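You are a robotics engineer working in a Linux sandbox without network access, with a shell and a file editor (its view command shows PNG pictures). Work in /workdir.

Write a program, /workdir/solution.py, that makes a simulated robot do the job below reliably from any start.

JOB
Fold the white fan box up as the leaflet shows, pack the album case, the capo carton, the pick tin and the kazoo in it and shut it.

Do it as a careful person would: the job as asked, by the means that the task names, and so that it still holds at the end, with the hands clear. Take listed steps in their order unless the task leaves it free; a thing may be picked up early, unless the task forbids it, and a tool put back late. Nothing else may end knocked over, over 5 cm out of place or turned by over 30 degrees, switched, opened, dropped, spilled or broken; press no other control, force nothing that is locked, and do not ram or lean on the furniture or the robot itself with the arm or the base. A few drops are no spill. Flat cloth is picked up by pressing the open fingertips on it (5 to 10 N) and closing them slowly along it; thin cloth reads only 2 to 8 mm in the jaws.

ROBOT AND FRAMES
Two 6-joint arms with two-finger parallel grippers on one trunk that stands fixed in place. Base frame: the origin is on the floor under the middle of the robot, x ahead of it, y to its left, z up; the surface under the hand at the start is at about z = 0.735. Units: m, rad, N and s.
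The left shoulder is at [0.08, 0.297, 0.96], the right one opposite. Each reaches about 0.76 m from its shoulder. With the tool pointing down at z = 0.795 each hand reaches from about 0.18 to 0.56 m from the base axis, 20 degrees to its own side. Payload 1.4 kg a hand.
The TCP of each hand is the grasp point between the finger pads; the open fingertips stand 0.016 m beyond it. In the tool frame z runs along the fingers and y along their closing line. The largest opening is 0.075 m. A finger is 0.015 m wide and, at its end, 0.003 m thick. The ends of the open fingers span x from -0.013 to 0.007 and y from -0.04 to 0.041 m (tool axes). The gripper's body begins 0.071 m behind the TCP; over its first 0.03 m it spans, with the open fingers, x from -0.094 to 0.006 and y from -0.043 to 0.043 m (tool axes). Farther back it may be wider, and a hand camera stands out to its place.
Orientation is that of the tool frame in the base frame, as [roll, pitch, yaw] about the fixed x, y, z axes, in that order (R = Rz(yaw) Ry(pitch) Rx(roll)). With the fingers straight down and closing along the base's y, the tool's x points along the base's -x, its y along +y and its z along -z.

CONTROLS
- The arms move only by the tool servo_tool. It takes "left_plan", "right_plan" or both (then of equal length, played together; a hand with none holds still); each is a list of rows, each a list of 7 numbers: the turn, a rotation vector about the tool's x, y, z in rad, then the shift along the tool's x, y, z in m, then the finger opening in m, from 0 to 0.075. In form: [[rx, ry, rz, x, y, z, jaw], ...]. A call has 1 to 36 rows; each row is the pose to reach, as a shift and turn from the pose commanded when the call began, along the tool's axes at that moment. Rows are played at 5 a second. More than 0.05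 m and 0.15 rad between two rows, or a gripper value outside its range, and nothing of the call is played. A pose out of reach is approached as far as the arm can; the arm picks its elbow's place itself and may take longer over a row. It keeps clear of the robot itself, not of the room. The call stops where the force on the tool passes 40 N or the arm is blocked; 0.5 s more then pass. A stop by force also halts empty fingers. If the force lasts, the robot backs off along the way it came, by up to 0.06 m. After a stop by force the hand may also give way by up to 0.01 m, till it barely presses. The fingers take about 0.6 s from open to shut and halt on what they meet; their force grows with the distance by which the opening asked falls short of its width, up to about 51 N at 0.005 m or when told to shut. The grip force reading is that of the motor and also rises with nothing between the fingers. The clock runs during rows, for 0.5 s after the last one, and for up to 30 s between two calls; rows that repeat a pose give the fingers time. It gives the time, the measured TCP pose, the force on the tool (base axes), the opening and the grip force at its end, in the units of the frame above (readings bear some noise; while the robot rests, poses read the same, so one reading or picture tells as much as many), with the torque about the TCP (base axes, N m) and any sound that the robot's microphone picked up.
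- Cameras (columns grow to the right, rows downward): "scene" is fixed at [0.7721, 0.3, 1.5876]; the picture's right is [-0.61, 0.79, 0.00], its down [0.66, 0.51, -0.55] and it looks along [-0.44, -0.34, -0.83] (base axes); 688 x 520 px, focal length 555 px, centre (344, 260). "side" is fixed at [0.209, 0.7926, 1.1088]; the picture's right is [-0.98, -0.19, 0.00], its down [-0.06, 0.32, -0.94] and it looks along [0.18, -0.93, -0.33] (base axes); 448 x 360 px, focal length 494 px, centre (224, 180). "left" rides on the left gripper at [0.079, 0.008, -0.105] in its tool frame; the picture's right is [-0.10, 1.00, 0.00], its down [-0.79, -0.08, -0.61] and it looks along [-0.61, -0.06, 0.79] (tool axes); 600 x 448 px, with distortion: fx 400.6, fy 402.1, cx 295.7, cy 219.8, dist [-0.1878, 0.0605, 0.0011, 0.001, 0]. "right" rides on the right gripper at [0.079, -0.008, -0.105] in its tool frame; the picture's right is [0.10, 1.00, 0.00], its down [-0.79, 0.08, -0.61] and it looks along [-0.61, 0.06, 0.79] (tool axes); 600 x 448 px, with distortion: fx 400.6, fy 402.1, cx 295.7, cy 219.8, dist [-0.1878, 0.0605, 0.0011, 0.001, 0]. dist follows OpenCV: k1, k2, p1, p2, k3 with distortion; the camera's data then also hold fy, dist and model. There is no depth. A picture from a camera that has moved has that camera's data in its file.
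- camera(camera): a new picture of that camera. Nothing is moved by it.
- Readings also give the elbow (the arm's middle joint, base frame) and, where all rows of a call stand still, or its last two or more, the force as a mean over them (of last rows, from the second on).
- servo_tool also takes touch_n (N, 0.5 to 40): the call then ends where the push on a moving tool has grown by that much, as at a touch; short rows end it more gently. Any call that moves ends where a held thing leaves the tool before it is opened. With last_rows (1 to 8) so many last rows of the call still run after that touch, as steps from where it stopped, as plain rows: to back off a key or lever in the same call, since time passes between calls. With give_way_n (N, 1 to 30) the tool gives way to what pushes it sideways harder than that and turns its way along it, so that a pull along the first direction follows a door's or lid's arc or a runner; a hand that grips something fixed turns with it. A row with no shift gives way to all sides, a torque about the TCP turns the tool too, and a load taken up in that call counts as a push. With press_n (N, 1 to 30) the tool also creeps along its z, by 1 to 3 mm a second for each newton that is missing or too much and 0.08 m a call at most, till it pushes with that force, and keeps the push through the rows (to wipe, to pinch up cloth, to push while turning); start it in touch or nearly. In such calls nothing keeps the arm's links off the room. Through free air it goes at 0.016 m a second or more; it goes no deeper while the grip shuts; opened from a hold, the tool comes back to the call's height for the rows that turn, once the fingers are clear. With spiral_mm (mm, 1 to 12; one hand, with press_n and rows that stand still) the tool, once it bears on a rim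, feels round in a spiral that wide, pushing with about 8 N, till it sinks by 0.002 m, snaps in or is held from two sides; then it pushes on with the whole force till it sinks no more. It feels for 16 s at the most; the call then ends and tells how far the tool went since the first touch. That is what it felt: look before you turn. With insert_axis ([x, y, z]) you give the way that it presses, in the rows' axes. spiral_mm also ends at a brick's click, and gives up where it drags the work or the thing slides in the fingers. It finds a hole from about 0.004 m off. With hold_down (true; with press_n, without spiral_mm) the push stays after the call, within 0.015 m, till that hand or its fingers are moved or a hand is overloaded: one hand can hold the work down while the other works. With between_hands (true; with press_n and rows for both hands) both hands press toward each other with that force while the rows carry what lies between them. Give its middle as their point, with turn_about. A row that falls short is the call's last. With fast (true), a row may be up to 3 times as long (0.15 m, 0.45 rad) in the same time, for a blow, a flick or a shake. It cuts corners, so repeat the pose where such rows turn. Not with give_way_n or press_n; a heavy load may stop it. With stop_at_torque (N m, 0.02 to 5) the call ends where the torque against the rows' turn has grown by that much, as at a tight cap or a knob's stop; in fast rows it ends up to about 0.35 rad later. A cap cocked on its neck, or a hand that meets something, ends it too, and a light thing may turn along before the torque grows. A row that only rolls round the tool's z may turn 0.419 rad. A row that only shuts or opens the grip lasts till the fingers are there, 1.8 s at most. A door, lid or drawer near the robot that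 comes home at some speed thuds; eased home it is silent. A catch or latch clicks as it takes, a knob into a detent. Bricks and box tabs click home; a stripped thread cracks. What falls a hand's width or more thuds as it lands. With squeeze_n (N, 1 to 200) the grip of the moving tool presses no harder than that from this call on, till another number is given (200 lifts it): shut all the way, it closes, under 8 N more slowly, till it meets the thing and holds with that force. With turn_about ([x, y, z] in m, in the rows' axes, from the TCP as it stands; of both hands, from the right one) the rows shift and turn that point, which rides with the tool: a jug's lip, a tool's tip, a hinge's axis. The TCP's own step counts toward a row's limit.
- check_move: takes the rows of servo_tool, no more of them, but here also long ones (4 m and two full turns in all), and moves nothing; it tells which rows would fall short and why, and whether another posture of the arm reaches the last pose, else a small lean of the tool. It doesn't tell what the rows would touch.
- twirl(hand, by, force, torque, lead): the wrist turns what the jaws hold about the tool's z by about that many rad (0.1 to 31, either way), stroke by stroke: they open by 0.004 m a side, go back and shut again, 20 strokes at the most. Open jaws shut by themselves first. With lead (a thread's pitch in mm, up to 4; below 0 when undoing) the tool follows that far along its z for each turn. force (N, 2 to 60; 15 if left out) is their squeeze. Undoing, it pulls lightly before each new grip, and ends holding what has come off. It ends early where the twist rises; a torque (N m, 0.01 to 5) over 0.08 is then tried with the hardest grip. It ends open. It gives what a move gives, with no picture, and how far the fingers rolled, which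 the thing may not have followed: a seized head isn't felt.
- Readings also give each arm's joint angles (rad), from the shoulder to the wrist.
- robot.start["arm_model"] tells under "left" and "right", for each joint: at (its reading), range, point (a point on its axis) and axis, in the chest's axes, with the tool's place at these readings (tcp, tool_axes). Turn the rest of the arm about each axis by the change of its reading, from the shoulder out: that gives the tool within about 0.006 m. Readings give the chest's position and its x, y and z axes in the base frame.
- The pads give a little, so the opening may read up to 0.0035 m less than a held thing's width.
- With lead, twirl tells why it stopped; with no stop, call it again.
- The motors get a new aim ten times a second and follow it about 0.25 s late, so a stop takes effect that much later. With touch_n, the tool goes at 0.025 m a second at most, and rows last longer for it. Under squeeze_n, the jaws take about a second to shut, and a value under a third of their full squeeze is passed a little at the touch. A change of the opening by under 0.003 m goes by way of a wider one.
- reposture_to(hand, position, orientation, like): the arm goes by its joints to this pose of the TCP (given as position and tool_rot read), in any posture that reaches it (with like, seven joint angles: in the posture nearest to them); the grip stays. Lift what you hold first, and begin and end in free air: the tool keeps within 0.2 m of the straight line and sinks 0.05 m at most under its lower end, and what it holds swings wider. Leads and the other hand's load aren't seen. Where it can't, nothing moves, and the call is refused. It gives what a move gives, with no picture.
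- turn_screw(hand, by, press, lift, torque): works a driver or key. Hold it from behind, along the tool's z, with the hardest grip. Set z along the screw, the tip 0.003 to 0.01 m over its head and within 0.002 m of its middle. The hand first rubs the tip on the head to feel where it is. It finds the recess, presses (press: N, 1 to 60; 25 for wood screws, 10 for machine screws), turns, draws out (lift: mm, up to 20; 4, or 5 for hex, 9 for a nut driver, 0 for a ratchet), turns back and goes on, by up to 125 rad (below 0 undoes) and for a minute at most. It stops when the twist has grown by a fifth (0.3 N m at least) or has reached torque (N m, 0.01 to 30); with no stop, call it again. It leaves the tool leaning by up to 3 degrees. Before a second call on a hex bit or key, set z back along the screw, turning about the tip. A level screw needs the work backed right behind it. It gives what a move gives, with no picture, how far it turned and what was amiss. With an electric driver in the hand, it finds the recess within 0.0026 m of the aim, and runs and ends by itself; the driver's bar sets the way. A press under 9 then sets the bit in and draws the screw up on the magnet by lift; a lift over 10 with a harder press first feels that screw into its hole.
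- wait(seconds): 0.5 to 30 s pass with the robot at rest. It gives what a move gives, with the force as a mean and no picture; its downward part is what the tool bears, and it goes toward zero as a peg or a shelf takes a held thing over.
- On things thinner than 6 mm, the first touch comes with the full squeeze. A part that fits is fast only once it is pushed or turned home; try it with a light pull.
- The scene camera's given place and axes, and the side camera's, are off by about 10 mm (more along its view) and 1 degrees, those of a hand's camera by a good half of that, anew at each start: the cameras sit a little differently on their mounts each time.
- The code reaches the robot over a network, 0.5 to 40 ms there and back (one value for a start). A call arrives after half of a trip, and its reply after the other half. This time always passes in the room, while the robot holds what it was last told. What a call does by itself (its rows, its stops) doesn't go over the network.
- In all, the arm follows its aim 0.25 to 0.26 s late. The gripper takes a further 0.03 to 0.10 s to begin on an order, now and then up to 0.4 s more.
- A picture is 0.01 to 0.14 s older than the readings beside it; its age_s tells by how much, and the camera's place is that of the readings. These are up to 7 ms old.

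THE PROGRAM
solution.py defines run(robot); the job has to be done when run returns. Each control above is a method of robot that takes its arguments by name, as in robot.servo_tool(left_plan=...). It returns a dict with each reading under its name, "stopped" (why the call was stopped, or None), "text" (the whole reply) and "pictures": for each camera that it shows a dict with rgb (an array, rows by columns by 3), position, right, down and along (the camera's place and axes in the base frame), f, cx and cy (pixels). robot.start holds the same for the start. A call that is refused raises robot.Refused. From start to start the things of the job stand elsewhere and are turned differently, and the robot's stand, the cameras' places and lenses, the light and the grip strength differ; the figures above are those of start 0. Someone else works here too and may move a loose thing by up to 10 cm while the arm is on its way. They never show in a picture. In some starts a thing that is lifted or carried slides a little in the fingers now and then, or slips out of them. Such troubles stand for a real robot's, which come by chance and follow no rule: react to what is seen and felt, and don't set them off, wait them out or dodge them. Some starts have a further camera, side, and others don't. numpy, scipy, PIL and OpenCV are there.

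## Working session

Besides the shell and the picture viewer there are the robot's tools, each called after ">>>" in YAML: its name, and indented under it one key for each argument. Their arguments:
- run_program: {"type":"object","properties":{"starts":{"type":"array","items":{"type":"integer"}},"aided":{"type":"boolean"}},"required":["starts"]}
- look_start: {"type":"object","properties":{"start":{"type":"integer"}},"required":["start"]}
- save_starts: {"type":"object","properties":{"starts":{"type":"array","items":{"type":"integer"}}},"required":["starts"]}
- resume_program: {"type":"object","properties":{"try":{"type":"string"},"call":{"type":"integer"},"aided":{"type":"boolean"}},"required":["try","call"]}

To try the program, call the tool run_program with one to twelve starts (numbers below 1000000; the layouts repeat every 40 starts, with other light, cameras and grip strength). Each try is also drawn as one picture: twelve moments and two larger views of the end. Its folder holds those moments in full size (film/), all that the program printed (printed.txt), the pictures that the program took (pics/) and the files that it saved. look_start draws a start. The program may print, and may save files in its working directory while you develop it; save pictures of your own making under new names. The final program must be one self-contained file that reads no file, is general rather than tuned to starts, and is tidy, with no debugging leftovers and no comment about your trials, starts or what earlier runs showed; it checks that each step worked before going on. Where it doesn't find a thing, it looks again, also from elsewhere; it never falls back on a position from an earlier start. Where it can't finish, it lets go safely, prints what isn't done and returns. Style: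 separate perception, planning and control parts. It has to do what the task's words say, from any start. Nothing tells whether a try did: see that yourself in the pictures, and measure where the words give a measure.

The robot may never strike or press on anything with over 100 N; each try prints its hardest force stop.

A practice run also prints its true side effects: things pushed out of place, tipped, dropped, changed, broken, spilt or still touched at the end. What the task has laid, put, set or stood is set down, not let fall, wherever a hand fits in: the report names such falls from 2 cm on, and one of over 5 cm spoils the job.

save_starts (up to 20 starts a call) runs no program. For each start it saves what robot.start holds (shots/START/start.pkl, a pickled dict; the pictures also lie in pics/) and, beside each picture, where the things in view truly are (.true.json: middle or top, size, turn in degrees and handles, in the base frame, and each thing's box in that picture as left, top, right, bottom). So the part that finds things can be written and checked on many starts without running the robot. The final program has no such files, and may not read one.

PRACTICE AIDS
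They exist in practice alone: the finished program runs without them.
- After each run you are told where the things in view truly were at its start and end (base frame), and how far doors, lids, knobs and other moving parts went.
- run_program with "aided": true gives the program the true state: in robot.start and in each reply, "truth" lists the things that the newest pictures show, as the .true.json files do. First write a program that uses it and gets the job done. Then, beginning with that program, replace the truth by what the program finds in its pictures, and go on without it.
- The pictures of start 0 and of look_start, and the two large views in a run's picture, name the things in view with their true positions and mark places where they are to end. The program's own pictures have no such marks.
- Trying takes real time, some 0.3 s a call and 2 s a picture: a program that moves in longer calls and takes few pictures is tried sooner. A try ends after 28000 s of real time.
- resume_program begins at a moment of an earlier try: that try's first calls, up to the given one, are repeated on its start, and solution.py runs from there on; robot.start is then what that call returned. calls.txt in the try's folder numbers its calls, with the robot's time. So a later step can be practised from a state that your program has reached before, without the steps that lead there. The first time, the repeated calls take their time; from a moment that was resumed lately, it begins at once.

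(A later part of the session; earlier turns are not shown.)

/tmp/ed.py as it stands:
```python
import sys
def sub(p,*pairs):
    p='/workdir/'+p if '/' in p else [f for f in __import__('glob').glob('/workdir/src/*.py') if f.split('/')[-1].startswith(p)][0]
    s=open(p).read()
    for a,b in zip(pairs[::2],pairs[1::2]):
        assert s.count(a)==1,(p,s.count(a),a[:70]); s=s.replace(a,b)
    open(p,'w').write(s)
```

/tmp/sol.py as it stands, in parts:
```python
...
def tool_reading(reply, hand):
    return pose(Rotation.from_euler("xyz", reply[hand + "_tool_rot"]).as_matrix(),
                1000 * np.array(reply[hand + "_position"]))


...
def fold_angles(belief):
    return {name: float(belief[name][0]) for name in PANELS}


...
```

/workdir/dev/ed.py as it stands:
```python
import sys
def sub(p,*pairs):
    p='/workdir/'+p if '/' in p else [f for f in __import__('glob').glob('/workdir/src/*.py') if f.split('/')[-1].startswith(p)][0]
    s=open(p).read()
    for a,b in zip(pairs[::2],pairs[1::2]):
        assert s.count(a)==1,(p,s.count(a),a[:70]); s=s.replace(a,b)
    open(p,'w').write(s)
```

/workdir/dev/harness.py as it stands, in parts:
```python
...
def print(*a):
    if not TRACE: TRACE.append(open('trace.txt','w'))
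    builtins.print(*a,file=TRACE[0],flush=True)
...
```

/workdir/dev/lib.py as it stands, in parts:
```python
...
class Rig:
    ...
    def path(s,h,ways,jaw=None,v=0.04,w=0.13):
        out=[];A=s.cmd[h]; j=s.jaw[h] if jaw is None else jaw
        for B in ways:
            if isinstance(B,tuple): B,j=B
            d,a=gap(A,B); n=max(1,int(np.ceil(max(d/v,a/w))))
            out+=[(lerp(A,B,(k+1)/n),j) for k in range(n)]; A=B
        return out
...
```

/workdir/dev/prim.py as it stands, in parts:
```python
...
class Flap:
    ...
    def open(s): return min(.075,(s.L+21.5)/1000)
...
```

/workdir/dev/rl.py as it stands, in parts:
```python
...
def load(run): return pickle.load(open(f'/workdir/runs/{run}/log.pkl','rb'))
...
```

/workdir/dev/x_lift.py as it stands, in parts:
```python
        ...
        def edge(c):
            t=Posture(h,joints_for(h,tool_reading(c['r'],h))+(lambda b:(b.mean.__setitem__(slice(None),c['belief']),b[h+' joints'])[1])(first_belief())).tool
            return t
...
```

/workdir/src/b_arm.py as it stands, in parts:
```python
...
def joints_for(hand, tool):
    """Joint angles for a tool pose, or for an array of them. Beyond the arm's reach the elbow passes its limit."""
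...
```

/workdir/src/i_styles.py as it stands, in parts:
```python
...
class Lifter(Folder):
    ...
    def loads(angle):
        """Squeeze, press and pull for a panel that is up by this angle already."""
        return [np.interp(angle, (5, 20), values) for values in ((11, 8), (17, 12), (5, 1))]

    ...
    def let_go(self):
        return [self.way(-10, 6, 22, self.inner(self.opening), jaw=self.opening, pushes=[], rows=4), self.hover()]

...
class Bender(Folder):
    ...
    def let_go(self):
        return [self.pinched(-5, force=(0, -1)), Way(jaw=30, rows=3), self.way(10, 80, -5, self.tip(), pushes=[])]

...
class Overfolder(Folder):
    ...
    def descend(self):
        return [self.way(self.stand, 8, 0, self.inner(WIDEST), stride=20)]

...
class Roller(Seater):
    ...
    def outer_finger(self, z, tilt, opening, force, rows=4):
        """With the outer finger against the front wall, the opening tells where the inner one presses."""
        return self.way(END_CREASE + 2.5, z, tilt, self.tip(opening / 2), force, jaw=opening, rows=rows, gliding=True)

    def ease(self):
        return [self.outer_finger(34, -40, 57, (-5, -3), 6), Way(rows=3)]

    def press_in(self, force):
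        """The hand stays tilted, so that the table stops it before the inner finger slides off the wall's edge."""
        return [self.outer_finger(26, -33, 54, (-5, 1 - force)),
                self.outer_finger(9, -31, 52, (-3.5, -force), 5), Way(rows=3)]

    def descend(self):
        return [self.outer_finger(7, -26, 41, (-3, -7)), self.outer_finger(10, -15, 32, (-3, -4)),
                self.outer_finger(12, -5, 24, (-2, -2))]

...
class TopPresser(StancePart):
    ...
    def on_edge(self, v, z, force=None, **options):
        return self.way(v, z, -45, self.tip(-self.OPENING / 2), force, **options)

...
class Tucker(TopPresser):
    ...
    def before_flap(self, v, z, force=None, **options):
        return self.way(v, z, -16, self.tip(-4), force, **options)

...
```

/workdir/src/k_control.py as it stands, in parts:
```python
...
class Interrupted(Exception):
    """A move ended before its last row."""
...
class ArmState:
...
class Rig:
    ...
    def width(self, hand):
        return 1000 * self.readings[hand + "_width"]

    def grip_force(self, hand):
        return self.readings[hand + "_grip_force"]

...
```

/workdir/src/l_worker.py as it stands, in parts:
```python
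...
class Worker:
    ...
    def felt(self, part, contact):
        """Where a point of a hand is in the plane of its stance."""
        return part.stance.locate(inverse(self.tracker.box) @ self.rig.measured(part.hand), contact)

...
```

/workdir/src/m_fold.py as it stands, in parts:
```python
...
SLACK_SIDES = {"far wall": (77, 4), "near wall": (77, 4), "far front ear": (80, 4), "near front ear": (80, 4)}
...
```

```bash
cd /workdir && cat src/k_control.py src/o_job.py && sed -n 1,80p src/i_styles.py && sed -n '/^class FrontWorker/,/^class Scooper/p' src/i_styles.py
```

```text
from g_tracker import *
from h_ways import *
# ======================================================================================================================
# Control
# ======================================================================================================================

ROWS_A_CALL = 36
FULL_SQUEEZE = 200
FREE_STEP, LOADED_STEP = 0.13, 0.06
JOINT_SLOWNESS = np.array([1, 1, 1, 0.7, 0.7, 0.5])


class Interrupted(Exception):
    """A move ended before its last row."""


@dataclass
class Command:
    tool: np.ndarray
    jaw: float
    joint_step: float          # the most that a joint may turn in a row on the way there


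@dataclass
class ArmState:
    command: np.ndarray        # the pose last sent to the arm
    joints: np.ndarray         # the readings that it is meant to give
    jaw: float
    heading: np.ndarray = field(default_factory=lambda: np.zeros(6))   # for each joint, the way it last went
    wrench: np.ndarray = field(default_factory=lambda: np.zeros(6))
    in_step: bool = True       # whether the command is known
    was_stopped: bool = False  # whether a stop has left it known only roughly


class Rig:
    """Moves the soft arms to true poses: it allows for their errors, their friction and the loads that they bear."""

    def __init__(self, robot, tracker):
        self.robot, self.tracker = robot, tracker
        self.readings = robot.start
        self.has_clicked = False
        self.arms = {hand: self.resting(hand, in_step=False) for hand in HANDS}

    def resting(self, hand, in_step=True):
        tool = tool_reading(self.readings, hand)
        return ArmState(tool, joints_for(hand, tool), min(self.width(hand), WIDEST), in_step=in_step)

    def width(self, hand):
        return 1000 * self.readings[hand + "_width"]

    def grip_force(self, hand):
        return self.readings[hand + "_grip_force"]

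    def aimed(self, hand):
        return true_posture(self.tracker.belief, hand, self.arms[hand].joints)

    def measured(self, hand):
        """The true pose of the tool, by the readings and the load."""
        posture = true_posture(self.tracker.belief, hand, joints_for(hand, tool_reading(self.readings, hand)))
        return Posture(hand, posture.joints - JOINT_FLEX * posture.torques(self.arms[hand].wrench)).tool

    def check_arrival(self, hand):
        """Makes sure that a hand in free air stands where it was sent."""
        distance, angle = separation(tool_reading(self.readings, hand), self.arms[hand].command)
        if distance > 22 or angle > 5:
            self.arms[hand] = self.resting(hand, in_step=False)
            raise Interrupted(f"the {hand} hand is off its way")

    def forget_stops(self):
        """For hands in free air: has them take a fresh command before they next move, if they were stopped."""
        for arm in self.arms.values():
            arm.in_step &= not arm.was_stopped

    def view(self, camera):
        return View(camera, self.robot.camera(camera=camera)["pictures"][camera], self.readings)

    def take(self, reply):
        self.readings = reply
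        self.has_clicked |= any("heard" in line and "click" in line for line in reply["text"].splitlines())

    def wait(self, seconds):
        self.take(self.robot.wait(seconds=seconds))

    def reposture(self, hand, tool):
        """Goes by the joints to a pose of the readings. This unloads the arm and makes its command known."""
        tool = Posture(hand, nearest_reachable(hand, joints_for(hand, tool))).tool
        try:
            self.take(self.robot.reposture_to(hand=hand, position=(tool[:3, 3] / 1000).tolist(),
                                              orientation=Rotation.from_matrix(tool[:3, :3]).as_euler("xyz").tolist()))
        except self.robot.Refused as refusal:
            self.arms[hand].in_step = True
            raise Interrupted(str(refusal)) from refusal
        self.arms[hand] = ArmState(tool, joints_for(hand, tool), self.arms[hand].jaw)

    def commands(self, hand, frame, ways):
        """The command for each row of a path in a frame."""
        if not self.arms[hand].in_step:
            self.reposture(hand, tool_reading(self.readings, hand))
        arm, back = self.arms[hand], inverse(frame)
        rows = path_rows(ways, back @ self.aimed(hand).tool, turned_wrench(back, arm.wrench), arm.jaw)
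        commands = []
        for tool, wrench, jaw in rows:
            posture = Posture(hand, joints_for(hand, frame @ tool))
            joints = nearest_reachable(hand, readings_for(self.tracker.belief, posture))
            arm.heading = np.clip(arm.heading + (joints - arm.joints) / np.radians(0.15), -1, 1)
            arm.joints, arm.wrench, arm.jaw = joints, turned_wrench(frame, wrench), jaw
            lead = posture.friction_band() * arm.heading + posture.torques(arm.wrench) * JOINT_GIVE
            command = Posture(hand, nearest_reachable(hand, joints + lead)).tool
            commands.append(Command(command, jaw, LOADED_STEP if length(wrench[:3]) > 7 else FREE_STEP))
        return commands

    def rows_through(self, goals):
        """Rows, each with a command for each hand, that go through the goals in steps that the arms can follow."""
        last, rows = {hand: self.arms[hand].command for hand in goals[0]}, []
        for goal in goals:
            count = 1
            for hand, command in goal.items():
                distance, angle = separation(last[hand], command.tool)
                turned = np.abs(joints_for(hand, command.tool) - joints_for(hand, last[hand])) * JOINT_SLOWNESS
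                count = max(count, int(np.ceil(max(distance / 48, angle / 8.3, turned.max() / command.joint_step))))
            rows += [{hand: replace(command, tool=between(last[hand], command.tool, share))
                      for hand, command in goal.items()}
                     for share in np.arange(1, count + 1) / count]
            last = {hand: command.tool for hand, command in goal.items()}
        return rows

    def move(self, paths, frame=np.eye(4), squeeze=None, holding=False, jolts=0):
        """Plays paths, given by hand in a frame, together.

        Unless holding, it goes on where card leaves the fingers. It also goes on after so many jolts of snapping card.
        """
        commands = {hand: self.commands(hand, frame, ways) for hand, ways in paths.items()}
        rows = self.rows_through([{hand: steps[min(number, len(steps) - 1)] for hand, steps in commands.items()}
                                  for number in range(max(map(len, commands.values())))])
        while rows:
            stopped = self.play(rows[:ROWS_A_CALL], squeeze)
            if "out of reach" in self.readings["text"]:
                self.arms.update({hand: self.resting(hand, in_step=False) for hand in (HANDS if stopped else paths)})
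                raise Interrupted("a pose was out of reach")
            if not stopped:
                rows = rows[ROWS_A_CALL:]
            elif "left the tool" in stopped and not holding:
                rows = self.taken_up_again(rows, stopped)
            elif "force" in stopped and jolts:
                rows, jolts = self.taken_up_again(rows, stopped), jolts - 1
            else:
                self.arms = {hand: replace(self.resting(hand), was_stopped=True) for hand in HANDS}
                raise Interrupted(stopped)

    def taken_up_again(self, rows, stopped):
        """The rows that a stop has left, for both hands, as it has unloaded both."""
        number = re.search(r"row (\d+)", stopped)
        still = {hand: Command(arm.command, arm.jaw, LOADED_STEP) for hand, arm in self.arms.items()}
        for hand, arm in self.arms.items():
            arm.command, arm.was_stopped = tool_reading(self.readings, hand), True
        first = min(int(number.group(1)) if number else ROWS_A_CALL, len(rows)) - 1
        return self.rows_through([{**still, **row} for row in rows[first:]])

    def play(self, rows, squeeze):
        """Sends rows to the robot, and tells why it stopped, if it did."""
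        options = {} if squeeze is None else {"squeeze_n": squeeze}
        for hand in rows[0]:
            steps = [(inverse(self.arms[hand].command) @ row[hand].tool, row[hand].jaw) for row in rows]
            options[hand + "_plan"] = [[*rotation_vector(step[:3, :3]).tolist(), *(step[:3, 3] / 1000).tolist(),
                                        float(np.clip(jaw, 0, WIDEST)) / 1000] for step, jaw in steps]
            self.arms[hand].command = rows[-1][hand].tool
        try:
            self.take(self.robot.servo_tool(**options))
        except self.robot.Refused as refusal:
            self.arms = {hand: self.resting(hand, in_step=False) for hand in HANDS}
            raise Interrupted(str(refusal)) from refusal
        return self.readings["stopped"]
from m_fold import *
from n_pack import *
# ======================================================================================================================
# The job
# ======================================================================================================================


class Job(BoxFolder, Packer):
    def __init__(self, robot):
        super().__init__(robot)
        self.steps = []       # those that are left, each with its name, its skill and its number of tries

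    def list_steps(self):
        place = self.tracker.belief["box"]
        walls = sorted(WALLS_UP, key=lambda name: -self.planner.rate(self.planner.stages[name], place))
        self.planner.stages = {name: self.planner.stages[name] for name in (*walls, *self.planner.stages)}
        return ([(name, self.stand_panel_up, 16) for name in walls] + [(name, self.fold_ear, 5) for name in EARS]
                + [("front wall", self.raise_front_wall, 4), ("wall top", self.crease_wall_top, 4)]
                + [("inner wall", self.lock_front, 8), ("back wall", self.fold_back_wall, 5)]
                + [(name, self.stand_panel_up, 18) for name in (*WINGS, "flap")] + [("wings", self.check_wings, 6)]
                + [("tray", self.set_tray_down, 4)] + [(name, self.pack, 6) for name in GOODS]
                + [("contents", self.check_contents, 3), ("lid", self.shut_lid, 4)])

    def insist(self, name, skill, tries):
        """Repeats a skill until it tells that its step is done."""
        is_upset = False
        for _ in range(tries):
            try:
                if is_upset:
                    self.back_off()
                    self.look("scene", *HANDS)
                    is_upset = False
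                if skill(name):
                    return
            except Interrupted:
                self.failed += self.busy
                is_upset = True
        raise Unfinished(f"the step with the {name} didn't succeed")

    def work(self):
        if not self.steps:
            self.survey()
            self.steps = self.list_steps()
        while self.steps:
            self.insist(*self.steps[0])
            del self.steps[0]

    def clear_hands(self):
        """Lets go of everything and parks the hands."""
        self.back_off()
        with suppress(Interrupted):
            if self.planner.room:
                self.go_to({})


def run(robot):
    job = Job(robot)
    try:
        job.work()
        print("The box is folded, packed and shut.")
    except Unfinished as reason:
        print(f"Stopped, as {reason}. Not done: {', '.join(step[0] for step in job.steps) or 'all steps'}.")
    job.clear_hands()
from d_goods import *
from h_ways import *
# ======================================================================================================================
# Planning: the parts that a hand can play. Their paths are in the box frame.
# ======================================================================================================================

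WALLS_UP = {"far wall": 77, "near wall": 77}


class Part:
    """One hand's share in a step, done in one style. The lower its cost, the better the style."""
    hand = ""
    cost = 0.0
    works = ()       # the panels that it moves
    footing = ()     # points that need the table under them
    at_goods = False  # whether it may go among the goods on their board

    def hover(self):
        """Where the hand waits and looks before it begins."""
        raise NotImplementedError

    def preview(self):
        """The ways that stand for its whole path."""
        raise NotImplementedError


class Looker(Part):
    """Points the hand's camera at a spot, from a height of the fingertips."""

    def __init__(self, hand, spot, axes, height, cost=0.0):
        self.hand, self.cost = hand, cost
        sight, camera = axes @ [-0.61, 0, 0.79], axes @ [79, 0, -121]
        self.tool = placed(axes, TIP_Z * Z, np.array([*spot, 0]) + sight * (height + camera[2]) / sight[2] - camera)

    def hover(self):
        return Way(self.tool, [], WIDEST)

    def preview(self):
        return [self.hover()]


class StancePart(Part):
    def __init__(self, stance, cost=0.0):
        self.stance, self.hand, self.cost = stance, stance.hand, cost
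        self.way, self.tip, self.push = stance.way, stance.tip, stance.push


PANEL_REACH = {"far wall": 53.5, "near wall": 53.5, "far wing": 44.9, "near wing": 44.9, "flap": 44.2}


class Folder(StancePart):
    """Folds a panel with one hand: the inner finger presses beside the crease, the outer one works on the panel."""

    def __init__(self, name, stance, cost=0.0):
        super().__init__(stance, cost)
        self.name, self.works, self.reach = name, (name,), PANEL_REACH[name]
        self.opening = min(WIDEST, self.reach + 24)
        self.footing = [apply(stance.frame, (-12, 0, 0))]

    def moved(self, shift):
        """The same for a crease that was felt to lie farther out."""
        return type(self)(self.name, replace(self.stance, frame=self.stance.frame @ pose(position=shift * X)))

    def inner(self, opening):
        return self.tip(-opening / 2)

    def outer(self, opening):
        return self.tip(opening / 2)

    def hover(self):
        return self.way(-11, 75, 0, self.inner(self.opening), jaw=self.opening, pushes=[])

    def take_raised_edge(self, angle, press, pull):
        wide, opening = self.inner(self.opening), self.reach * cos(angle) + 5
        return [self.way(-11, 12, -1, wide, stride=22), self.way(-11, 2, -1, wide, (0, -1), rows=2),
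                self.way(-11, 2, -1, wide, (0, -press), rows=2),
                self.way(-5, 2, -1, self.inner(opening), (-pull, -press), jaw=20, rows=7)]


class Lifter(Folder):
class FrontWorker(StancePart):
    """Pushes the front wall, with the inner wall that hangs on it, round its crease."""
    TILT = -35

    def behind_edge(self, v, z, force=None, **options):
        return self.way(v, z, self.TILT, self.tip(-8) - 18 * Z, force, **options)

    def at_angle(self, angle, rows=2):
        force = polar(-np.interp(angle, (20, 55), (4, 0)), angle) + polar(2.1, angle + 90)
        return self.behind_edge(*(polar(FRONT_REACH, angle) + [END_CREASE, 0]), force, rows=rows)

    def inner_finger(self, v, z, tilt, opening, force, rows):
        return self.way(v, z, tilt, self.tip(-opening / 2), force, jaw=opening, rows=rows, gliding=True)


class Scooper(FrontWorker):
```

```bash
cd /workdir && cat dev/t_rl.py && cat src/g_tracker.py
```

```text
import sys,pickle,glob; sys.path[:0]=['/workdir/src','/workdir/dev']; sys.dont_write_bytecode=True
from o_job import *
for f in sorted(glob.glob('/workdir/runs/10[4-9]_start*/log.pkl')):
    L=pickle.load(open(f,'rb')); s=''; k=0
    for c in L['calls']:
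        if c['at'] and c['at'][0].startswith('hold_near_wall') and s: s+='\n      '; k=0
        if c['name']=='servo_tool' and c['at'] and c['at'][0].startswith('roll_inner'):
            tb,t=c['truth']; r=c['r']
            if t['front wall']<60 and k==0 or r['left_width']<0.04 or r['right_width']>0.01: continue
            k+=1
            if k>4: continue
            b=first_belief(); b.mean[:]=c['belief']
            tool=true_posture(b,'left',joints_for('left',tool_reading(r,'left'))).tool; w=r['left_width']*1e3
            tips=apply(inverse(c['box'])@tool,np.array([[0,-w/2,TIP_Z],[0,w/2,TIP_Z]])); o=tips[tips[:,1].argmax()]
            ev=apply(inverse(on_table(tb)),c['box'][:3,3])[1]
            s+=f" [{t['front wall']:.0f} {t['wall top']:.0f} {t['inner wall']:.0f} e{t['far front ear']:.0f} FS{t['far wall']:.0f} o{o[1]:.0f},{o[2]:.0f} d{ev:.0f} g{r['left_grip_force']:.0f}]{'!' if r['stopped'] else ''}"
    if s: print(f.split('/')[3][:3],f.split('/')[3][9:],s)
from g_goods import *
# ======================================================================================================================
# Perception: keeping track of the box
# ======================================================================================================================

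GOOD_FIT, SURE_FIT = 0.5, 0.62


class Tracker:
    """Holds what is believed about the box, the arms and the cameras, and corrects it by pictures."""

    def __init__(self):
        self.belief = first_belief()
        self.random = np.random.default_rng(0)
        self.last_joints = {hand: np.zeros(6) for hand in HANDS}
        self.locked = ()

    @property
    def box(self):
        return box_frame(self.belief)

    @property
    def folds(self):
        return fold_angles(self.belief)

    def expect(self, folds):
        """Takes note of angles and their spreads, by name, that folds should have now."""
        self.belief = self.belief.assuming(folds)

    def lock(self, folds):
        """Takes note of folds that can't change any more."""
        self.expect({name: (angle, 0.3) for name, angle in folds.items()})
        self.locked = tuple(folds)

    def unsettle(self, shift=3.0, turn_by=1.0, folds=1.0):
        """Takes note that the box was touched."""
        self.belief.loosen("box", [shift, shift, turn_by])
        for name, angle in self.folds.items():
            if abs(angle) > 5 and name not in self.locked:
                self.belief.loosen(name, folds)

    def note_posture(self, view):
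        if view.camera in HANDS:
            joints = view.joints[view.camera]
            kept = np.exp(-(length(joints - self.last_joints[view.camera]) / 0.7) ** 2)
            self.belief.fade(view.camera + " slack", min(kept, 0.95), SLACK)
            self.last_joints[view.camera] = joints

    def fit_box(self, prior, view):
        """The belief after one picture, the log odds that the picture supports it, and the share of matched edges."""
        free = free_pixels(prior, view)

        def model(belief):
            edges = unmasked(box_edges(view, camera_pose(belief, view), box_frame(belief), fold_angles(belief)),
                             view, free)
            return edges, box_slopes(belief, view, edges)

        belief, edges, matched = fit_edges(view, prior, prior, model, free, self.random)
        odds = 2 * edges.weights @ (matched - 0.42 * edges.chances)
        surprise = length(np.linalg.solve(prior.root(), belief.mean - prior.mean)) ** 2 / 2
        return belief, odds - surprise, edges.weights @ matched / (edges.weights @ edges.chances + 2)

    def best_fit(self, prior, views, states):
        """The belief after pictures, for the state of the folds that they support most; None if they support none.

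        The first state is the likeliest.
        """
        results = []
        for number, state in enumerate(states):
            belief, supports = prior.assuming(state), []
            for view in views:
                fitted, odds, share = self.fit_box(belief, view)
                if share > GOOD_FIT and odds > 0:
                    belief, supports = fitted, supports + [odds]
            if supports:
                results.append((belief, sum(supports) - 2.0 * (number > 0)))
        if len(results) < 2:
            return results[0][0] if results else None
        beliefs, totals = zip(*results)
        return beliefs[np.argmax(totals + 0.7 * sum(colour_odds(beliefs, view) for view in views))]

    def correct(self, views, doubts=()):
        """Corrects the belief by pictures of one moment. Doubts are other states of the folds that may be the case.

        Returns whether a picture showed the box near where it was expected.
        """
        for view in views:
            self.note_posture(view)
        prior = self.belief
        expected = {name: (prior[name][0], prior.spread(name)[0]) for doubt in doubts for name in doubt}
        states = [{**expected, **doubt} for doubt in ({}, *doubts)]
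        fitted = self.best_fit(prior, views, states)
        if fitted is None:
            return False
        if doubts:
            # With the box in its place, the states are compared on equal terms.
            placed = fitted.copy()
            placed.covariance += 0.03 * prior.covariance
            fitted = self.best_fit(placed, views, states) or fitted
        self.belief = fitted
        return True

    def search(self, view, middle, spans, doubts=()):
        """Looks for the box within spans in x, y and yaw around a place, with its folds as expected or as doubted."""
        finds = []
        for state in ({}, *doubts):
            prior = self.belief.assuming(state)
            place, contrast = search_box(prior, view, middle, spans)
            prior.reset("box", place, [12, 12, 3])
            fitted, odds, share = self.fit_box(prior, view)
            if contrast > 0.2 and share > SURE_FIT and odds > 6:
                finds.append((odds, fitted["box"]))
        if finds:
            self.belief.reset("box", max(finds, key=lambda find: find[0])[1], [8, 8, 2])
        return bool(finds) and self.correct([view], doubts)

    def gauge(self, view):
        """Corrects the belief by a hand's picture, allowing for an arm that stands much farther off than most do."""
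        self.fit_fingers(view)
        wide, joints = self.belief.copy(), self.belief.parts[view.camera + " joints"]
        wide.covariance[joints, joints] *= 4
        if self.fit_box(wide, view)[1] > self.fit_box(self.belief, view)[1] + 6:
            self.belief = wide
        return self.correct([view])

    def fit_fingers(self, view):
        """Corrects the mount of a hand's camera by the outlines of the open fingers."""
        belief, edges, matched = fit_edges(view, self.belief, self.belief, lambda state: finger_edges(state, view),
                                           None, self.random)
        if edges.weights @ matched > GOOD_FIT * edges.weights @ edges.chances:
            self.belief = belief
```

```bash
cd /workdir && python dev/t_rl.py 2>&1 | cut -c1-220 | head -90
```

```text
104 12  [74 84 3 e100 FS78 o104,35 d-10 g0] [89 84 45 e90 FS89 o84,5 d-10 g1]! [89 87 45 e90 FS89 o91,5 d-11 g1]
104 15  [73 81 3 e96 FS77 o105,32 d3 g0] [88 75 35 e106 FS92 o82,10 d3 g13] [88 79 51 e90 FS88 o85,-2 d2 g1]
104 16  [71 85 3 e96 FS78 o103,36 d-1 g0] [88 75 32 e110 FS92 o83,18 d0 g14] [86 86 44 e89 FS90 o86,2 d-0 g1] [86 85 47 e89 FS90 o81,6 d-0 g6]!
       [76 74 24 e114 FS81 o106,28 d-1 g1] [85 69 34 e112 FS89 o83,26 d1 g2]! [87 56 60 e107 FS92 o82,14 d1 g5] [86 78 51 e89 FS88 o82,5 d-1 g2]!
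       [78 71 30 e121 FS83 o103,26 d-0 g0] [88 61 45 e120 FS92 o84,19 d-0 g7] [72 47 74 e89 FS92 o89,9 d-3 g16] [80 -3 126 e90 FS92 o85,20 d-1 g45]
104 18  [75 80 2 e100 FS75 o104,34 d9 g0] [89 72 36 e111 FS92 o81,15 d10 g7] [88 87 38 e90 FS89 o81,5 d9 g2]!
       [80 71 21 e113 FS80 o103,29 d7 g0] [90 71 56 e93 FS87 o83,4 d7 g3]!
       [78 68 28 e114 FS81 o105,26 d7 g0] [88 72 57 e89 FS88 o83,2 d6 g0]! [88 73 57 e89 FS88 o85,-1 d6 g0]
104 22  [73 82 3 e99 FS75 o103,34 d10 g0] [88 79 23 e117 FS92 o80,19 d9 g22] [87 89 38 e89 FS90 o80,2 d9 g2]
104 23  [74 81 3 e100 FS76 o103,32 d-9 g0] [88 78 20 e108 FS89 o80,22 d-9 g2]! [88 88 20 e98 FS91 o80,16 d-9 g0]!
       [81 73 10 e105 FS78 o103,30 d-10 g0] [89 81 48 e92 FS88 o82,1 d-10 g0]
104 24  [75 78 5 e101 FS76 o102,31 d13 g0] [89 96 30 e90 FS90 o78,2 d12 g2]! [89 97 30 e90 FS90 o77,-4 d12 g0]
104 29  [73 81 2 e97 FS76 o104,34 d-3 g0] [88 76 30 e110 FS92 o81,14 d-3 g18] [88 80 50 e90 FS88 o83,-1 d-2 g0]
104 31  [75 80 2 e102 FS74 o103,35 d-0 g0] [88 78 22 e108 FS89 o81,24 d0 g0]! [88 97 32 e90 FS90 o83,1 d1 g1]
104 32  [70 84 3 e96 FS77 o103,33 d-6 g0] [88 79 24 e115 FS92 o82,16 d-6 g20] [86 86 42 e89 FS90 o82,-1 d-5 g1]
104 33  [72 83 3 e98 FS77 o104,34 d-8 g0] [88 78 25 e116 FS92 o81,18 d-7 g27] [87 89 39 e90 FS91 o81,1 d-6 g1]
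104 35  [76 80 2 e101 FS76 o103,33 d6 g0] [88 79 26 e98 FS89 o81,21 d6 g3]! [87 87 19 e91 FS89 o83,20 d6 g7]! [88 96 32 e90 FS90 o82,-0 d6 g1]
107 107  [74 75 3 e90 FS78 o104,37 d1 g0] [89 74 56 e92 FS88 o83,4 d1 g2]! [88 77 51 e91 FS88 o83,0 d0 g0]
107 40  [76 79 3 e101 FS75 o102,32 d3 g0] [88 74 53 e91 FS87 o79,1 d2 g1]! [88 78 51 e90 FS88 o78,-3 d3 g0]
107 59  [72 83 3 e98 FS76 o103,37 d3 g0] [88 77 26 e115 FS92 o83,21 d4 g5] [88 97 33 e90 FS90 o87,3 d4 g0]
       [72 56 54 e112 FS86 o104,26 d2 g2] [51 44 74 e86 FS88 o91,2 d2 g10] [74 -1 115 e126 FS92 o79,14 d5 g50]
107 77  [74 84 4 e104 FS77 o100,34 d-16 g0] [87 80 21 e118 FS92 o82,21 d-15 g5] [88 95 26 e90 FS90 o81,4 d-16 g1]! [88 97 29 e90 FS90 o82,1 d-16 g1]
107 81  [72 82 3 e95 FS77 o104,34 d-5 g0] [88 78 26 e110 FS91 o80,22 d-4 g3]! [88 78 27 e110 FS92 o81,18 d-4 g2] [86 87 39 e89 FS90 o79,4 d-4 g2]!
107 83  [74 81 3 e100 FS75 o103,36 d-4 g0] [88 77 26 e115 FS92 o81,20 d-4 g14] [87 89 39 e89 FS90 o78,2 d-0 g1]
107 85  [74 78 2 e97 FS74 o104,32 d8 g0] [89 76 27 e115 FS92 o78,15 d8 g10] [86 84 46 e89 FS89 o80,-3 d8 g1]
107 86  [73 82 3 e100 FS75 o102,33 d-3 g0] [28 111 11 e95 FS84 o107,0 d-2 g46] [57 22 99 e145 FS88 o96,18 d2 g59]
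       [72 5 103 e113 FS82 o87,7 d-2 g56]
       [63 46 66 e113 FS82 o101,27 d-4 g1] [50 25 76 e88 FS78 o89,1 d-4 g7] [69 9 97 e103 FS79 o91,6 d-2 g58]
       [62 46 66 e112 FS82 o103,28 d-4 g1] [45 22 62 e88 FS78 o94,5 d-4 g0]! [48 23 61 e88 FS78 o92,0 d-4 g0] [57 23 78 e88 FS78 o102,4 d-3 g58]
107 87  [71 83 3 e93 FS78 o106,33 d10 g0] [87 81 21 e108 FS90 o80,21 d11 g2]! [87 81 26 e104 FS91 o79,19 d12 g3]! [87 81 29 e103 FS92 o79,13 d12 g1]
107 89  [71 83 3 e91 FS80 o103,31 d14 g0] [87 79 32 e104 FS92 o77,10 d14 g11] [87 81 48 e89 FS88 o77,-3 d14 g0]
107 91  [77 80 2 e102 FS76 o103,32 d2 g0] [88 78 24 e109 FS90 o78,22 d2 g2]! [88 80 26 e107 FS92 o77,15 d2 g3] [88 98 29 e90 FS90 o77,-2 d2 g0]
107 93  [75 81 2 e102 FS75 o103,34 d-3 g0] [88 78 21 e110 FS90 o83,24 d-1 g0]! [88 80 28 e106 FS92 o80,15 d-1 g17] [88 97 30 e90 FS90 o81,1 d-2 g0]
```

```bash
cd /workdir && grep -n "END_CREASE\b" src/c_box.py | head -3; python dev/lc.py 107_start86 176 206 2>&1 | cut -c1-250
```

```text
7:SIDE_CREASE, END_CREASE, EAR_CREASE = 91.5, 81.5, 78.2
62:        Panel("base", "", (0, -END_CREASE), (0, 1), symmetric([(SIDE_CREASE, -END_CREASE), (SIDE_CREASE, END_CREASE)]),
64:        Panel("front wall", "base", (0, END_CREASE), (0, 1), symmetric([(93, END_CREASE), (93, 134.5)]),
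176 roll_inner_wall:223 t449  L tip[-11.  82.  13.] aim[-4. 63. 24.] F[-4. 10. 16.] w56.7 g46 R tip[-89. -38.  20.] aim[-90. -35.  21.] F[-5. -3. 11.] w2.3 g59 | [ 410. -168.   -9.] e [-9. -0. -0.] FS=84 ffe=95 FW=28 WT=111 IW=11 
177 roll_inner_wall:225 t452  L tip[-4. 72. 20.] aim[-4. 72. 15.] F[-3.  6.  6.] w49.9 g59 R tip[-86. -40.  20.] aim[-90. -35.  21.] F[-3. -2. 11.] w2.3 g59 | [ 413. -172.   -9.] e [-12.   4.  -0.] FS=88 ffe=145 FW=57 WT=22 IW=99 
178 roll_inner_wall:227 t454  L tip[-11.  70.  21.] aim[-9. 76. 15.] F[-2.  3.  3.] w49.9 g58 R tip[-91. -35.  21.] aim[-95. -32.  21.] F[-2. -1.  0.] w14.2 g0 | [ 410. -177.  -10.] e [-5.  5.  0.] ffe=141 
179 seat_tabs:236 t456  L tip[-4. 63. 20.] aim[-4. 78. 10.] F[-2.  2.  7.] w49.9 g59 | [ 415. -186.  -10.] e [-10.  14.   0.] FS=89 NS=90 ffe=147 FW=59 
180 seat_tabs:239 t459  R tip[-91. -34.  21.] aim[-95. -32.  21.] F[-0.  0. -0.] w14.2 g0 | [ 415. -186.  -10.] e [-10.  14.   0.]  
181 seat_tabs:239 t461  | [ 415. -186.  -10.] e [-10.  14.   0.]  
182 seat_tabs:239 t464  | [ 415. -186.  -10.] e [-10.  14.   0.]  
183 seat_tabs:239 t467  | [ 415. -186.  -10.] e [-10.  14.   0.]  
184 seat_tabs:239 t469  | [ 415. -186.  -10.] e [-10.  14.   0.]  
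185 roll_inner_wall:230 t471  L tip[-4. 76. 84.] aim[-4. 78. 92.] F[-1. -0. -4.] w49.9 g58 R tip[-89. -31.  23.] aim[-95. -32.  21.] F[ 1. -1.  3.] w14.4 g0 | [ 416. -162.  -11.] e [-11. -11.   1.] FS=78 NS=88 ffe=102 nfe=84 FW=42 BW=-2 T=21 
186 roll_inner_wall:231 t473  L tip[-4. 79. 84.] aim[-4. 78. 92.] F[ 0. -0. -2.] w49.9 g58 R tip[-94. -34.  94.] aim[-93. -35.  95.] F[ 1. -0. -2.] w45.4 g0 | [ 418. -158.  -10.] e [-13. -14.   0.] ffe=106 nfe=88 FW=45 BW=-6 
192 get_over_roll:244 t479  L tip[-12.  69.  85.] aim[-12.  68.  91.] F[ 0.  0. -1.] w49.9 g59 R tip[ -99. -250.  248.] aim[ -98. -250.  249.] F[-1.  1.  0.] w45.4 g0 | [ 418. -158.  -10.] e [-5. -5. -1.]  
193 get_over_roll:244 t482  L tip[  4.  98. 106.] aim[  6.  95. 112.] F[-0. -1. -0.] w49.9 g60 | [ 435. -149.  -10.] e [-22. -14.  -1.] NS=77 ffe=88 nfe=79 FW=11 WT=14 BW=-2 T=16 
197 get_over_roll:244 t487  L tip[-11. 132. 178.] aim[-11. 131. 180.] F[-1.  1. -2.] w74.9 g0 R tip[ -98. -251.  248.] aim[ -98. -250.  249.] F[-1.  0. -0.] w45.4 g0 | [ 429. -142.   -9.] e [-16. -21.  -2.] FW=30 WT=34 IW=58 BW=14 T=0 
198 get_over_roll:244 t490  L tip[-245.  517.  248.] aim[-244.  516.  249.] F[1. 0. 0.] w74.9 g0 | [ 429. -142.   -9.] e [-16. -21.  -2.] BW=2 
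200 get_over_roll:244 t496  L tip[  5.  95. 110.] aim[  6.  95. 112.] F[-1.  1. -1.] w10.8 g0 R tip[-113. -269.  248.] aim[-113. -268.  249.] F[-1.  0. -1.] w45.4 g0 | [ 429. -142.   -9.] e [-6. -1. -0.]  
202 insist:30 t499  L tip[ -9. 131. 182.] aim[ -9. 129. 184.] F[-2.  1. -1.] w35.8 g0 | [ 429. -142.   -9.] e [-6. -1.  0.]  
206 lock_front:268 t503  L tip[-237.  503.  249.] aim[-235.  503.  249.] F[1. 0. 0.] w35.8 g0 R tip[-111. -266.  247.] aim[-111. -265.  247.] F[-0. -1.  1.] w45.4 g0 | [ 429. -142.   -9.] e [-7. -2. -0.]  
```

```bash
cd /workdir && cat dev/harness.py | head -150; cat dev/stub.sh
```

```text
"""development wrapper: logging, truth comparison, checkpoints"""
import sys,pickle,time,traceback,types,os,shutil,glob
import numpy as np
np.set_printoptions(precision=1,suppress=True,linewidth=200)
TN={'far wall':'left side','near wall':'right side','far front ear':'left front ear','far back ear':'left back ear','near front ear':'right front ear','near back ear':'right back ear','far wing':'left lid wing','near wing':'right lid wing','flap':'lid flap','front wall':'front wall','wall top':'wall top','inner wall':'inner wall','back wall':'back wall','lid':'lid'}
SH={'far wall':'FS','near wall':'NS','far front ear':'ffe','far back ear':'fbe','near front ear':'nfe','near back ear':'nbe','far wing':'fw','near wing':'nw','flap':'F','front wall':'FW','wall top':'WT','inner wall':'IW','back wall':'BW','lid':'L','base':'T'}
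def truth_state(th):
    b=th.get('white fan box')
    if not b: return None,{}
    yaw=(b['yaw'])%360-180; t=b.get('tilt',0); f={n:th['white fan box '+m]['now'] for n,m in TN.items() if 'now' in th.get('white fan box '+m,{})}
    f['base']=t if t>3 else 0
    if 'back wall' in f: f['back wall']-=f['base']
    back=81.5*(1-np.cos(np.radians(f['base'])))
    return np.array([b['centre'][0]*1e3-np.sin(np.radians(yaw))*back,b['centre'][1]*1e3+np.cos(np.radians(yaw))*back,yaw]),f
import builtins
TRACE=[]
def print(*a):
    if not TRACE: TRACE.append(open('trace.txt','w'))
    builtins.print(*a,file=TRACE[0],flush=True)
class Proxy:
    def __init__(s,robot): s.r=robot; s.start=robot.start; s.Refused=robot.Refused; s.n=0; s.th={}; s.calls=[]; s.note(robot.start)
    def note(s,r): s.th.update({t['name']:t for t in r.get('truth',[])}); s.now={t['name'] for t in r.get('truth',[])}
    def __getattr__(s,name):
        def call(**k):
            r=getattr(s.r,name)(**k); s.n+=1; s.note(r)
            fr=[f'{f.name}:{f.lineno}' for f in traceback.extract_stack()[:-1] if f.filename.endswith(('m_fold.py','n_pack.py','o_job.py'))][-1:]
            s.calls.append(dict(n=s.n,name=name,at=fr,r={a:b for a,b in r.items() if a not in('pictures','truth')},truth=truth_state(s.th),aim={h:s.job.rig.aimed(h).tool for h in('left','right')} if hasattr(s,'job') and 'job' in s.__dict__ else None,box=s.job.tracker.box if 'job' in s.__dict__ else None,belief=s.job.tracker.belief.mean.copy() if 'job' in s.__dict__ else None))
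            for l in r.get('text','').split('\n'):
                if l.startswith(('stopped','heard')) or 'out of reach' in l: print(f'  [{s.n}]',fr,l[:150])
            return r
        return call
def launch(robot,resume=None,until=None,cheat=False,hook=None,verbose=0,patience=99,calls=9999):
    os.makedirs('src',exist_ok=True)
    for f in glob.glob('/workdir/src/*.py'): shutil.copy(f,'src')
    sys.path.insert(0,os.path.abspath('src')); sys.dont_write_bytecode=True
    import o_job as J
    P=Proxy(robot); looks=[]
    if resume:
        st=pickle.load(open(resume,'rb')); P.start=dict(robot.start,**st['readings']); P.start['pictures']={c:None for c in st['cams']}; P.n=st['n']; P.th=st['th']
    job=J.Job(P); P.job=job
    if resume:
        job.tracker.__dict__.update(st['tracker']); job.rig.arms=st['arms']; job.planner.room=st['room']; job.planner.maps=st['maps'] if st.get('ver')==VER() else {}
        job.list_steps_order=st['order']; job.planner.stages={n:job.planner.stages[n] for n in (*[o for o in st['order'] if o in job.planner.stages],*job.planner.stages)}
        keep=dict(job.planner.stages); al={s[0]:s for s in job.list_steps()}; job.planner.stages=keep; job.steps=[al[n] for n in al if n not in st['done']]
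        for k,v in st.get('extra',{}).items(): setattr(job,k,v)
    done=list(st['done']) if resume else []
    T=job.tracker; correct=T.correct
    def logged(views,doubts=()):
        before=pickle.dumps(T.__dict__ and {k:v for k,v in T.__dict__.items() if not callable(v)}); ok=correct(views,doubts); tb,tf=truth_state(P.th)
        looks.append(dict(n=P.n,tracker=before,views=[(v.camera,v.src) for v in views],doubts=doubts,truth=(tb,tf),ok=ok,th=dict(P.th)))
        f=T.folds; last=logged.__dict__.setdefault('last',{}); ch=[n for n in f if abs(f[n]-last.get(n,0))>4 or (n in tf and abs(f[n]-tf[n])>4 and abs(f[n]-tf[n]-last.get('e'+n,0))>2)]
        for n in ch: last[n]=f[n]; last['e'+n]=f[n]-tf.get(n,f[n])
        e=T.belief['box']-tb if tb is not None else np.zeros(3); jump=np.abs(e-last.get('e',np.zeros(3)))*[1,1,2]; last['e']=e
        if ch or not ok or jump.max()>3 or verbose: print(f" [{P.n}] {'+'.join(v.camera[0]+v.camera[1]*(v.camera[0]=='s') for v in views)} {'' if ok else 'LOST '}box {T.belief['box'].round().astype(int)} e{e}",' '.join(f"{SH[n]}={f[n]:.0f}"+(f"/{tf[n]:.0f}" if n in tf else '') for n in ch))
        if cheat and tb is not None:
            for n in tf:
                if abs(f[n]-tf[n])>9: T.belief.reset(n,tf[n],3); print('   cheat',n)
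        return ok
    T.correct=logged
    def view(camera):
        pic=P.camera(camera=camera)['pictures'][camera]; v=J.View(camera,pic,job.rig.readings); import cv2
        v.src=({k:(cv2.imencode('.png',np.asarray(x))[1] if k=='rgb' else x) for k,x in pic.items()},{k:x for k,x in job.rig.readings.items() if k not in('pictures','truth')}); return v
    job.rig.view=view
    insist=job.insist
    def step(name,skill,tries):
        pickle.dump(dict(tracker={k:v for k,v in T.__dict__.items() if not callable(v)},arms=job.rig.arms,room=job.planner.room,maps=job.planner.maps,ver=VER(),order=list(job.planner.stages),done=list(done),n=P.n,th=P.th,cams=job.fixed_cameras,readings={k:x for k,x in job.rig.readings.items() if k not in('pictures','truth')},extra={k:getattr(job,k) for k in('goods','handled','settled','released') if hasattr(job,k)}),open(name.replace(' ','_')+'.pkl','wb'))
        if name==until: raise SystemExit
        print(f'{name} @{P.n} t{job.rig.readings.get("time",0):.0f}')
        def tried(n):
            count.append(1)
            if len(count)>patience+{'wall':8,'wing':10,'flap':8}.get(n.split()[-1],0)*(n not in('front wall','back wall','inner wall')) or P.n>calls: print('impatient'); raise SystemExit
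            try: return skill(n)
            except J.Interrupted as e: print('  interrupted:',str(e)[:60]); raise
        count=[]
        insist(name,tried,tries); done.append(name)
    job.insist=step
    carry=job.carry
    def carried(goal): print('  carry to',goal); return carry(goal)
    job.carry=carried
    gr=job.get_ready
    def ready(task):
        parts=gr(task); d=' '.join(describe(p) for p in parts)
        if d!=ready.__dict__.get('d'): print('  ',d)
        ready.d=d; return parts
    job.get_ready=ready
    ng=job.note_good
    def noted(good,view,middle,span):
        s=ng(good,view,middle,span); t=P.th.get(good.name); o=''
        if s and t: o=f" e{np.r_[s.frame[:2,3]-np.array(t['centre'][:2])*1e3,J.wrap(J.place_of(s.frame)[2]-t['yaw']-90,180)].round().astype(int)}"
        tb=truth_state(P.th)[0]
        if t and tb is not None:
            q=J.apply(J.inverse(J.on_table(tb)),np.array(t['centre'])*1e3)
            if np.abs(q[:2]).max()<100: o+=f" inbox{np.r_[q,J.wrap(t['yaw']+90-tb[2]+45,180)-45].round().astype(int)} tilt{t.get('tilt')}"
        looks.append(dict(n=P.n,good=good.name,tracker=pickle.dumps({k:v for k,v in T.__dict__.items() if not callable(v)}),views=[(view.camera,view.src)],middle=middle,span=span,th=dict(P.th)))
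        if verbose or not s or 'inbox' in o or (t and np.abs(s.frame[:2,3]-np.array(t['centre'][:2])*1e3).max()>12): print(f" [{P.n}] {view.camera[0]} {good.name[:4]} "+(f"{s.score:.2f}"+o if s else 'unseen'+o))
        return s
    job.note_good=noted
    ph=job.planner.plan_handling
    def planned(good,frame):
        parts=ph(good,frame); print('  ',' '.join(describe(p)[8:] for p in parts)); return parts
    job.planner.plan_handling=planned
    if hook: hook(job,J,P)
    try: job.work(); job.clear_hands(); print('DONE')
    except SystemExit: pass
    except Exception as e: m=('EXC',repr(e),[f'{f.name}:{f.lineno}' for f in traceback.extract_tb(e.__traceback__)][2:]); print(*m); builtins.print(*m)
    finally: pickle.dump(dict(looks=looks,calls=P.calls),open('log.pkl','wb')); print('end @',P.n)
def describe(p):
    s=f'{type(p).__name__}-{p.hand[0]}'
    if hasattr(p,'stance'): return s+f'(f{p.stance.facing} l{p.stance.lean:.0f}'+(f' t{p.tilt})' if hasattr(p,'good') else ')')
    a=p.axes; return s+'(y%.0f %.0f %.0f)'%(np.degrees(np.arctan2(-a[0,1],a[1,1])),*np.degrees(np.arcsin(a[:2,2])))
def VER():
    import hashlib; return hashlib.md5(b''.join(open(f'/workdir/src/{n}.py','rb').read() for n in('i_styles','j_planner'))).hexdigest()
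#!/bin/bash
printf "import sys; sys.path.insert(0,'/workdir/dev'); import harness\ndef run(robot): harness.launch(robot, $1)\n" > /workdir/solution.py
```

```bash
cd /workdir && PYTHONPATH=dev:$PYTHONPATH python - <<'EOF'
from ed import sub
sub('i_', '''        return [self.let_go()[0], self.on_edge(92, 72), self.before_flap(108, 88, jaw=SHUT)]
''', '''        """The fingers shut only when they are well clear of the wall."""
        return [self.let_go()[0], self.on_edge(84, 72), self.on_edge(98, 82), self.before_flap(108, 88),
                Way(jaw=SHUT, rows=3)]
''', '''    def ease(self):
        return [self.outer_finger(34, -40, 57, (-5, -3), 6), Way(rows=3)]
''', '''    def push_upright(self, force):
        """The fingers stay close, as the inner wall's edge is near while the front wall still leans out."""
        return [self.outer_finger(34, -40, 48, (-force, -3), 6), Way(rows=3)]
''', '''        return [self.outer_finger(26, -33, 54, (-5, 1 - force)),
''', '''        return [self.outer_finger(34, -40, 56, (-5, -3), 3), self.outer_finger(26, -33, 54, (-5, 1 - force)),
''', 'self.press_in(10)[1],', 'self.press_in(10)[2],')
sub('m_', '''            self.do((roller, roller.ease() + roller.press_in(force)), jolts=2)
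            if self.felt(roller, roller.tip(-26))[1] < 40:
                self.do((roller, roller.descend()), jolts=2)
''', '''            self.push_front_wall_upright(roller)
            self.roll(roller, roller.press_in(force))
            if self.felt(roller, roller.tip(-26))[1] < 40:
                self.roll(roller, roller.descend())
''', '''    def seat_tabs(self, seater):''', '''    def push_front_wall_upright(self, roller):
        for force in (5, 8, 11):
            self.do((roller, roller.push_upright(force)), jolts=2)
            if self.felt(roller, roller.tip(24))[0] < END_CREASE + 5:
                return

    def roll(self, roller, ways):
        """Plays a part of the roll, and makes sure that the inner finger hasn't slid over the inner wall's edge."""
        self.do((roller, ways), jolts=2)
        if self.rig.grip_force(roller.hand) > 35 and self.rig.width(roller.hand) > 40:
            raise Interrupted("the inner wall is caught by its edge")

    def seat_tabs(self, seater):''', '(11.3, 10.5, 9.7, 9, 8)', '(11.3, 10.5, 9.7, 9, 8.3, 7.7, 7.1, 6.5)',
'''            {**SLACK_SIDES, "front wall": (12, 6), "wall top": (75, 12)''', '''            {**SLACK_SIDES, "front wall": (38, 9), "wall top": (28, 8), "inner wall": (62, 12)},
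            {**SLACK_SIDES, "front wall": (12, 6), "wall top": (75, 12)''')
EOF
cat > dev/mkpkl.py <<'EOF'
"""mkpkl.py run step call out: a checkpoint in the middle of a step"""
import sys,pickle; sys.path[:0]=['/workdir/src','/workdir/dev']; sys.dont_write_bytecode=True
from o_job import *
run,step,n,out=sys.argv[1],sys.argv[2],int(sys.argv[3]),sys.argv[4]
st=pickle.load(open(f'/workdir/runs/{run}/{step}.pkl','rb')); L=pickle.load(open(f'/workdir/runs/{run}/log.pkl','rb'))
c=[c for c in L['calls'] if c['n']==n][0]; nxt=[c for c in L['calls'] if c['n']==n+1][0]
lk=[l for l in L['looks'] if l['n']>n][0]
tr=pickle.loads(lk['tracker']); tr['belief'].mean[:]=nxt['belief']
st['tracker']=tr; st['n']=n; st['readings']=c['r']; st['th']=lk['th']
for h in HANDS:
    t=tool_reading(c['r'],h); st['arms'][h]=ArmState(t,joints_for(h,t),min(c['r'][h+'_width']*1e3,WIDEST),in_step=False)
pickle.dump(st,open(out,'wb')); print(c['name'],c['at'],nxt['at'],c['truth'],fold_angles(tr['belief']))
EOF
python dev/mkpkl.py 107_start86 inner_wall 205 /workdir/runs/107_start86/retry.pkl; python dev/mkpkl.py 107_start59 inner_wall 245 /workdir/runs/107_start59/retry.pkl; grep -n "inner wall" -A30 runs/107_start59/trace.txt | cut -c1-170 | head -50
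dev/stub.sh "resume='/workdir/runs/107_start86/inner_wall.pkl', patience=3, verbose=1, until='back wall'"
```

```text
50:inner wall @197 t482
51-  carry to [ 420. -170.   10.]
52-   Roller-l(f-1 l34) WallHolder-r(f-1 l33)
53- [230] l+r box [ 423 -171    9] e[-15.5   0.6  -0.9] FW=90/90 WT=76/70 IW=103/109 FS=87/88 ffe=88/90 NS=89/89
54-   TopPresser-l(f-1 l10)
55-  [234] ['press_tabs:258'] stopped in row 19 (left hand): the arm was blocked (hand on something outside); the commanded pose is now the measured one
56-  interrupted: stopped in row 19 (left hand): the arm was blocked (hand on 
57- [238] sc+l+r box [ 428 -181    9] e[-13.1  -1.4  -0.8] FW=95/54 WT=76/54 IW=104/57 ffe=83/83 NS=83/83
58- [241] l box [ 428 -181    9] e[-13.1  -1.4  -0.8] FW=55/54 WT=54/54 IW=57/57 FS=83/83 NS=77/83 nfe=80/84
59-   Seater-l(f-1 l34)
60:  interrupted: the inner wall has sprung open
61- [245] sc+l+r box [ 428 -182    9] e[-12.9  -1.5  -0.8] WT=58/54 NS=82/83
62- [250] l+r box [ 428 -181    9] e[-13.   -0.9  -0.8] IW=51/57 nfe=86/84
63-   Roller-l(f-1 l34) WallHolder-r(f-1 l33)
64- [253] l box [ 428 -181    9] e[-13.4  -0.7  -0.7] NS=82/88
65- [269] l+r LOST box [ 435 -184    8] e[-14.8 -31.6   1.4] T=0/20 FW=91/67 WT=76/-1 IW=102/115 BW=0/-10 FS=87/88 ffe=88/106 NS=88/87 nbe=84/80
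66- [272] sc+l+r box [ 440 -151    6] e[-9.6  1.2 -0.9] nbe=87/80
67- [275] l LOST box [ 440 -151    6] e[  0.1 -31.4  17.1] T=0/17 FW=90/32 BW=0/-17 FS=84/77 ffe=88/78 NS=89/77 nfe=88/78
68- [277] sc+l LOST box [ 440 -151    6] e[  0.1 -31.4  17.1] 
69- [280] sc box [ 421 -145  -13] e[-11.4  -1.   -0.4] FW=85/46 WT=75/16 IW=102/68 FS=77/77 ffe=81/78
70-   TopPresser-l(f-1 l18)
71-  [283] ['press_tabs:258'] stopped in row 19 (left hand): the arm was blocked (hand on something outside); the commanded pose is now the measured one
72-  interrupted: stopped in row 19 (left hand): the arm was blocked (hand on 
73- [287] sc+l+r box [ 416 -142  -12] e[-12.5  -0.9  -1.1] FW=84/42 WT=74/28 NS=80/77 nfe=84/84 nbe=85/80
74- [290] l box [ 415 -142  -12] e[-12.6  -0.7  -1.1] FW=40/42 WT=55/28 IW=42/68 nfe=80/84
75-   Seater-l(f-1 l26)
76:  interrupted: the inner wall has sprung open
77- [294] sc+l+r box [ 416 -142  -12] e[-12.4  -0.8  -1.1] WT=51/28 IW=49/68
78-impatient
79-end @ 294
Traceback (most recent call last):
  File "/workdir/dev/mkpkl.py", line 11, in <module>
    t=tool_reading(c['r'],h); st['arms'][h]=ArmState(t,joints_for(h,t),min(c['r'][h+'_width']*1e3,WIDEST),in_step=False)
  File "/workdir/src/e_vision.py", line 9, in tool_reading
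    return pose(Rotation.from_euler("xyz", reply[hand + "_tool_rot"]).as_matrix(),
                                           ~~~~~^^^^^^^^^^^^^^^^^^^^
KeyError: 'left_tool_rot'
Traceback (most recent call last):
  File "/workdir/dev/mkpkl.py", line 11, in <module>
    t=tool_reading(c['r'],h); st['arms'][h]=ArmState(t,joints_for(h,t),min(c['r'][h+'_width']*1e3,WIDEST),in_step=False)
  File "/workdir/src/e_vision.py", line 9, in tool_reading
    return pose(Rotation.from_euler("xyz", reply[hand + "_tool_rot"]).as_matrix(),
                                           ~~~~~^^^^^^^^^^^^^^^^^^^^
KeyError: 'left_tool_rot'
```

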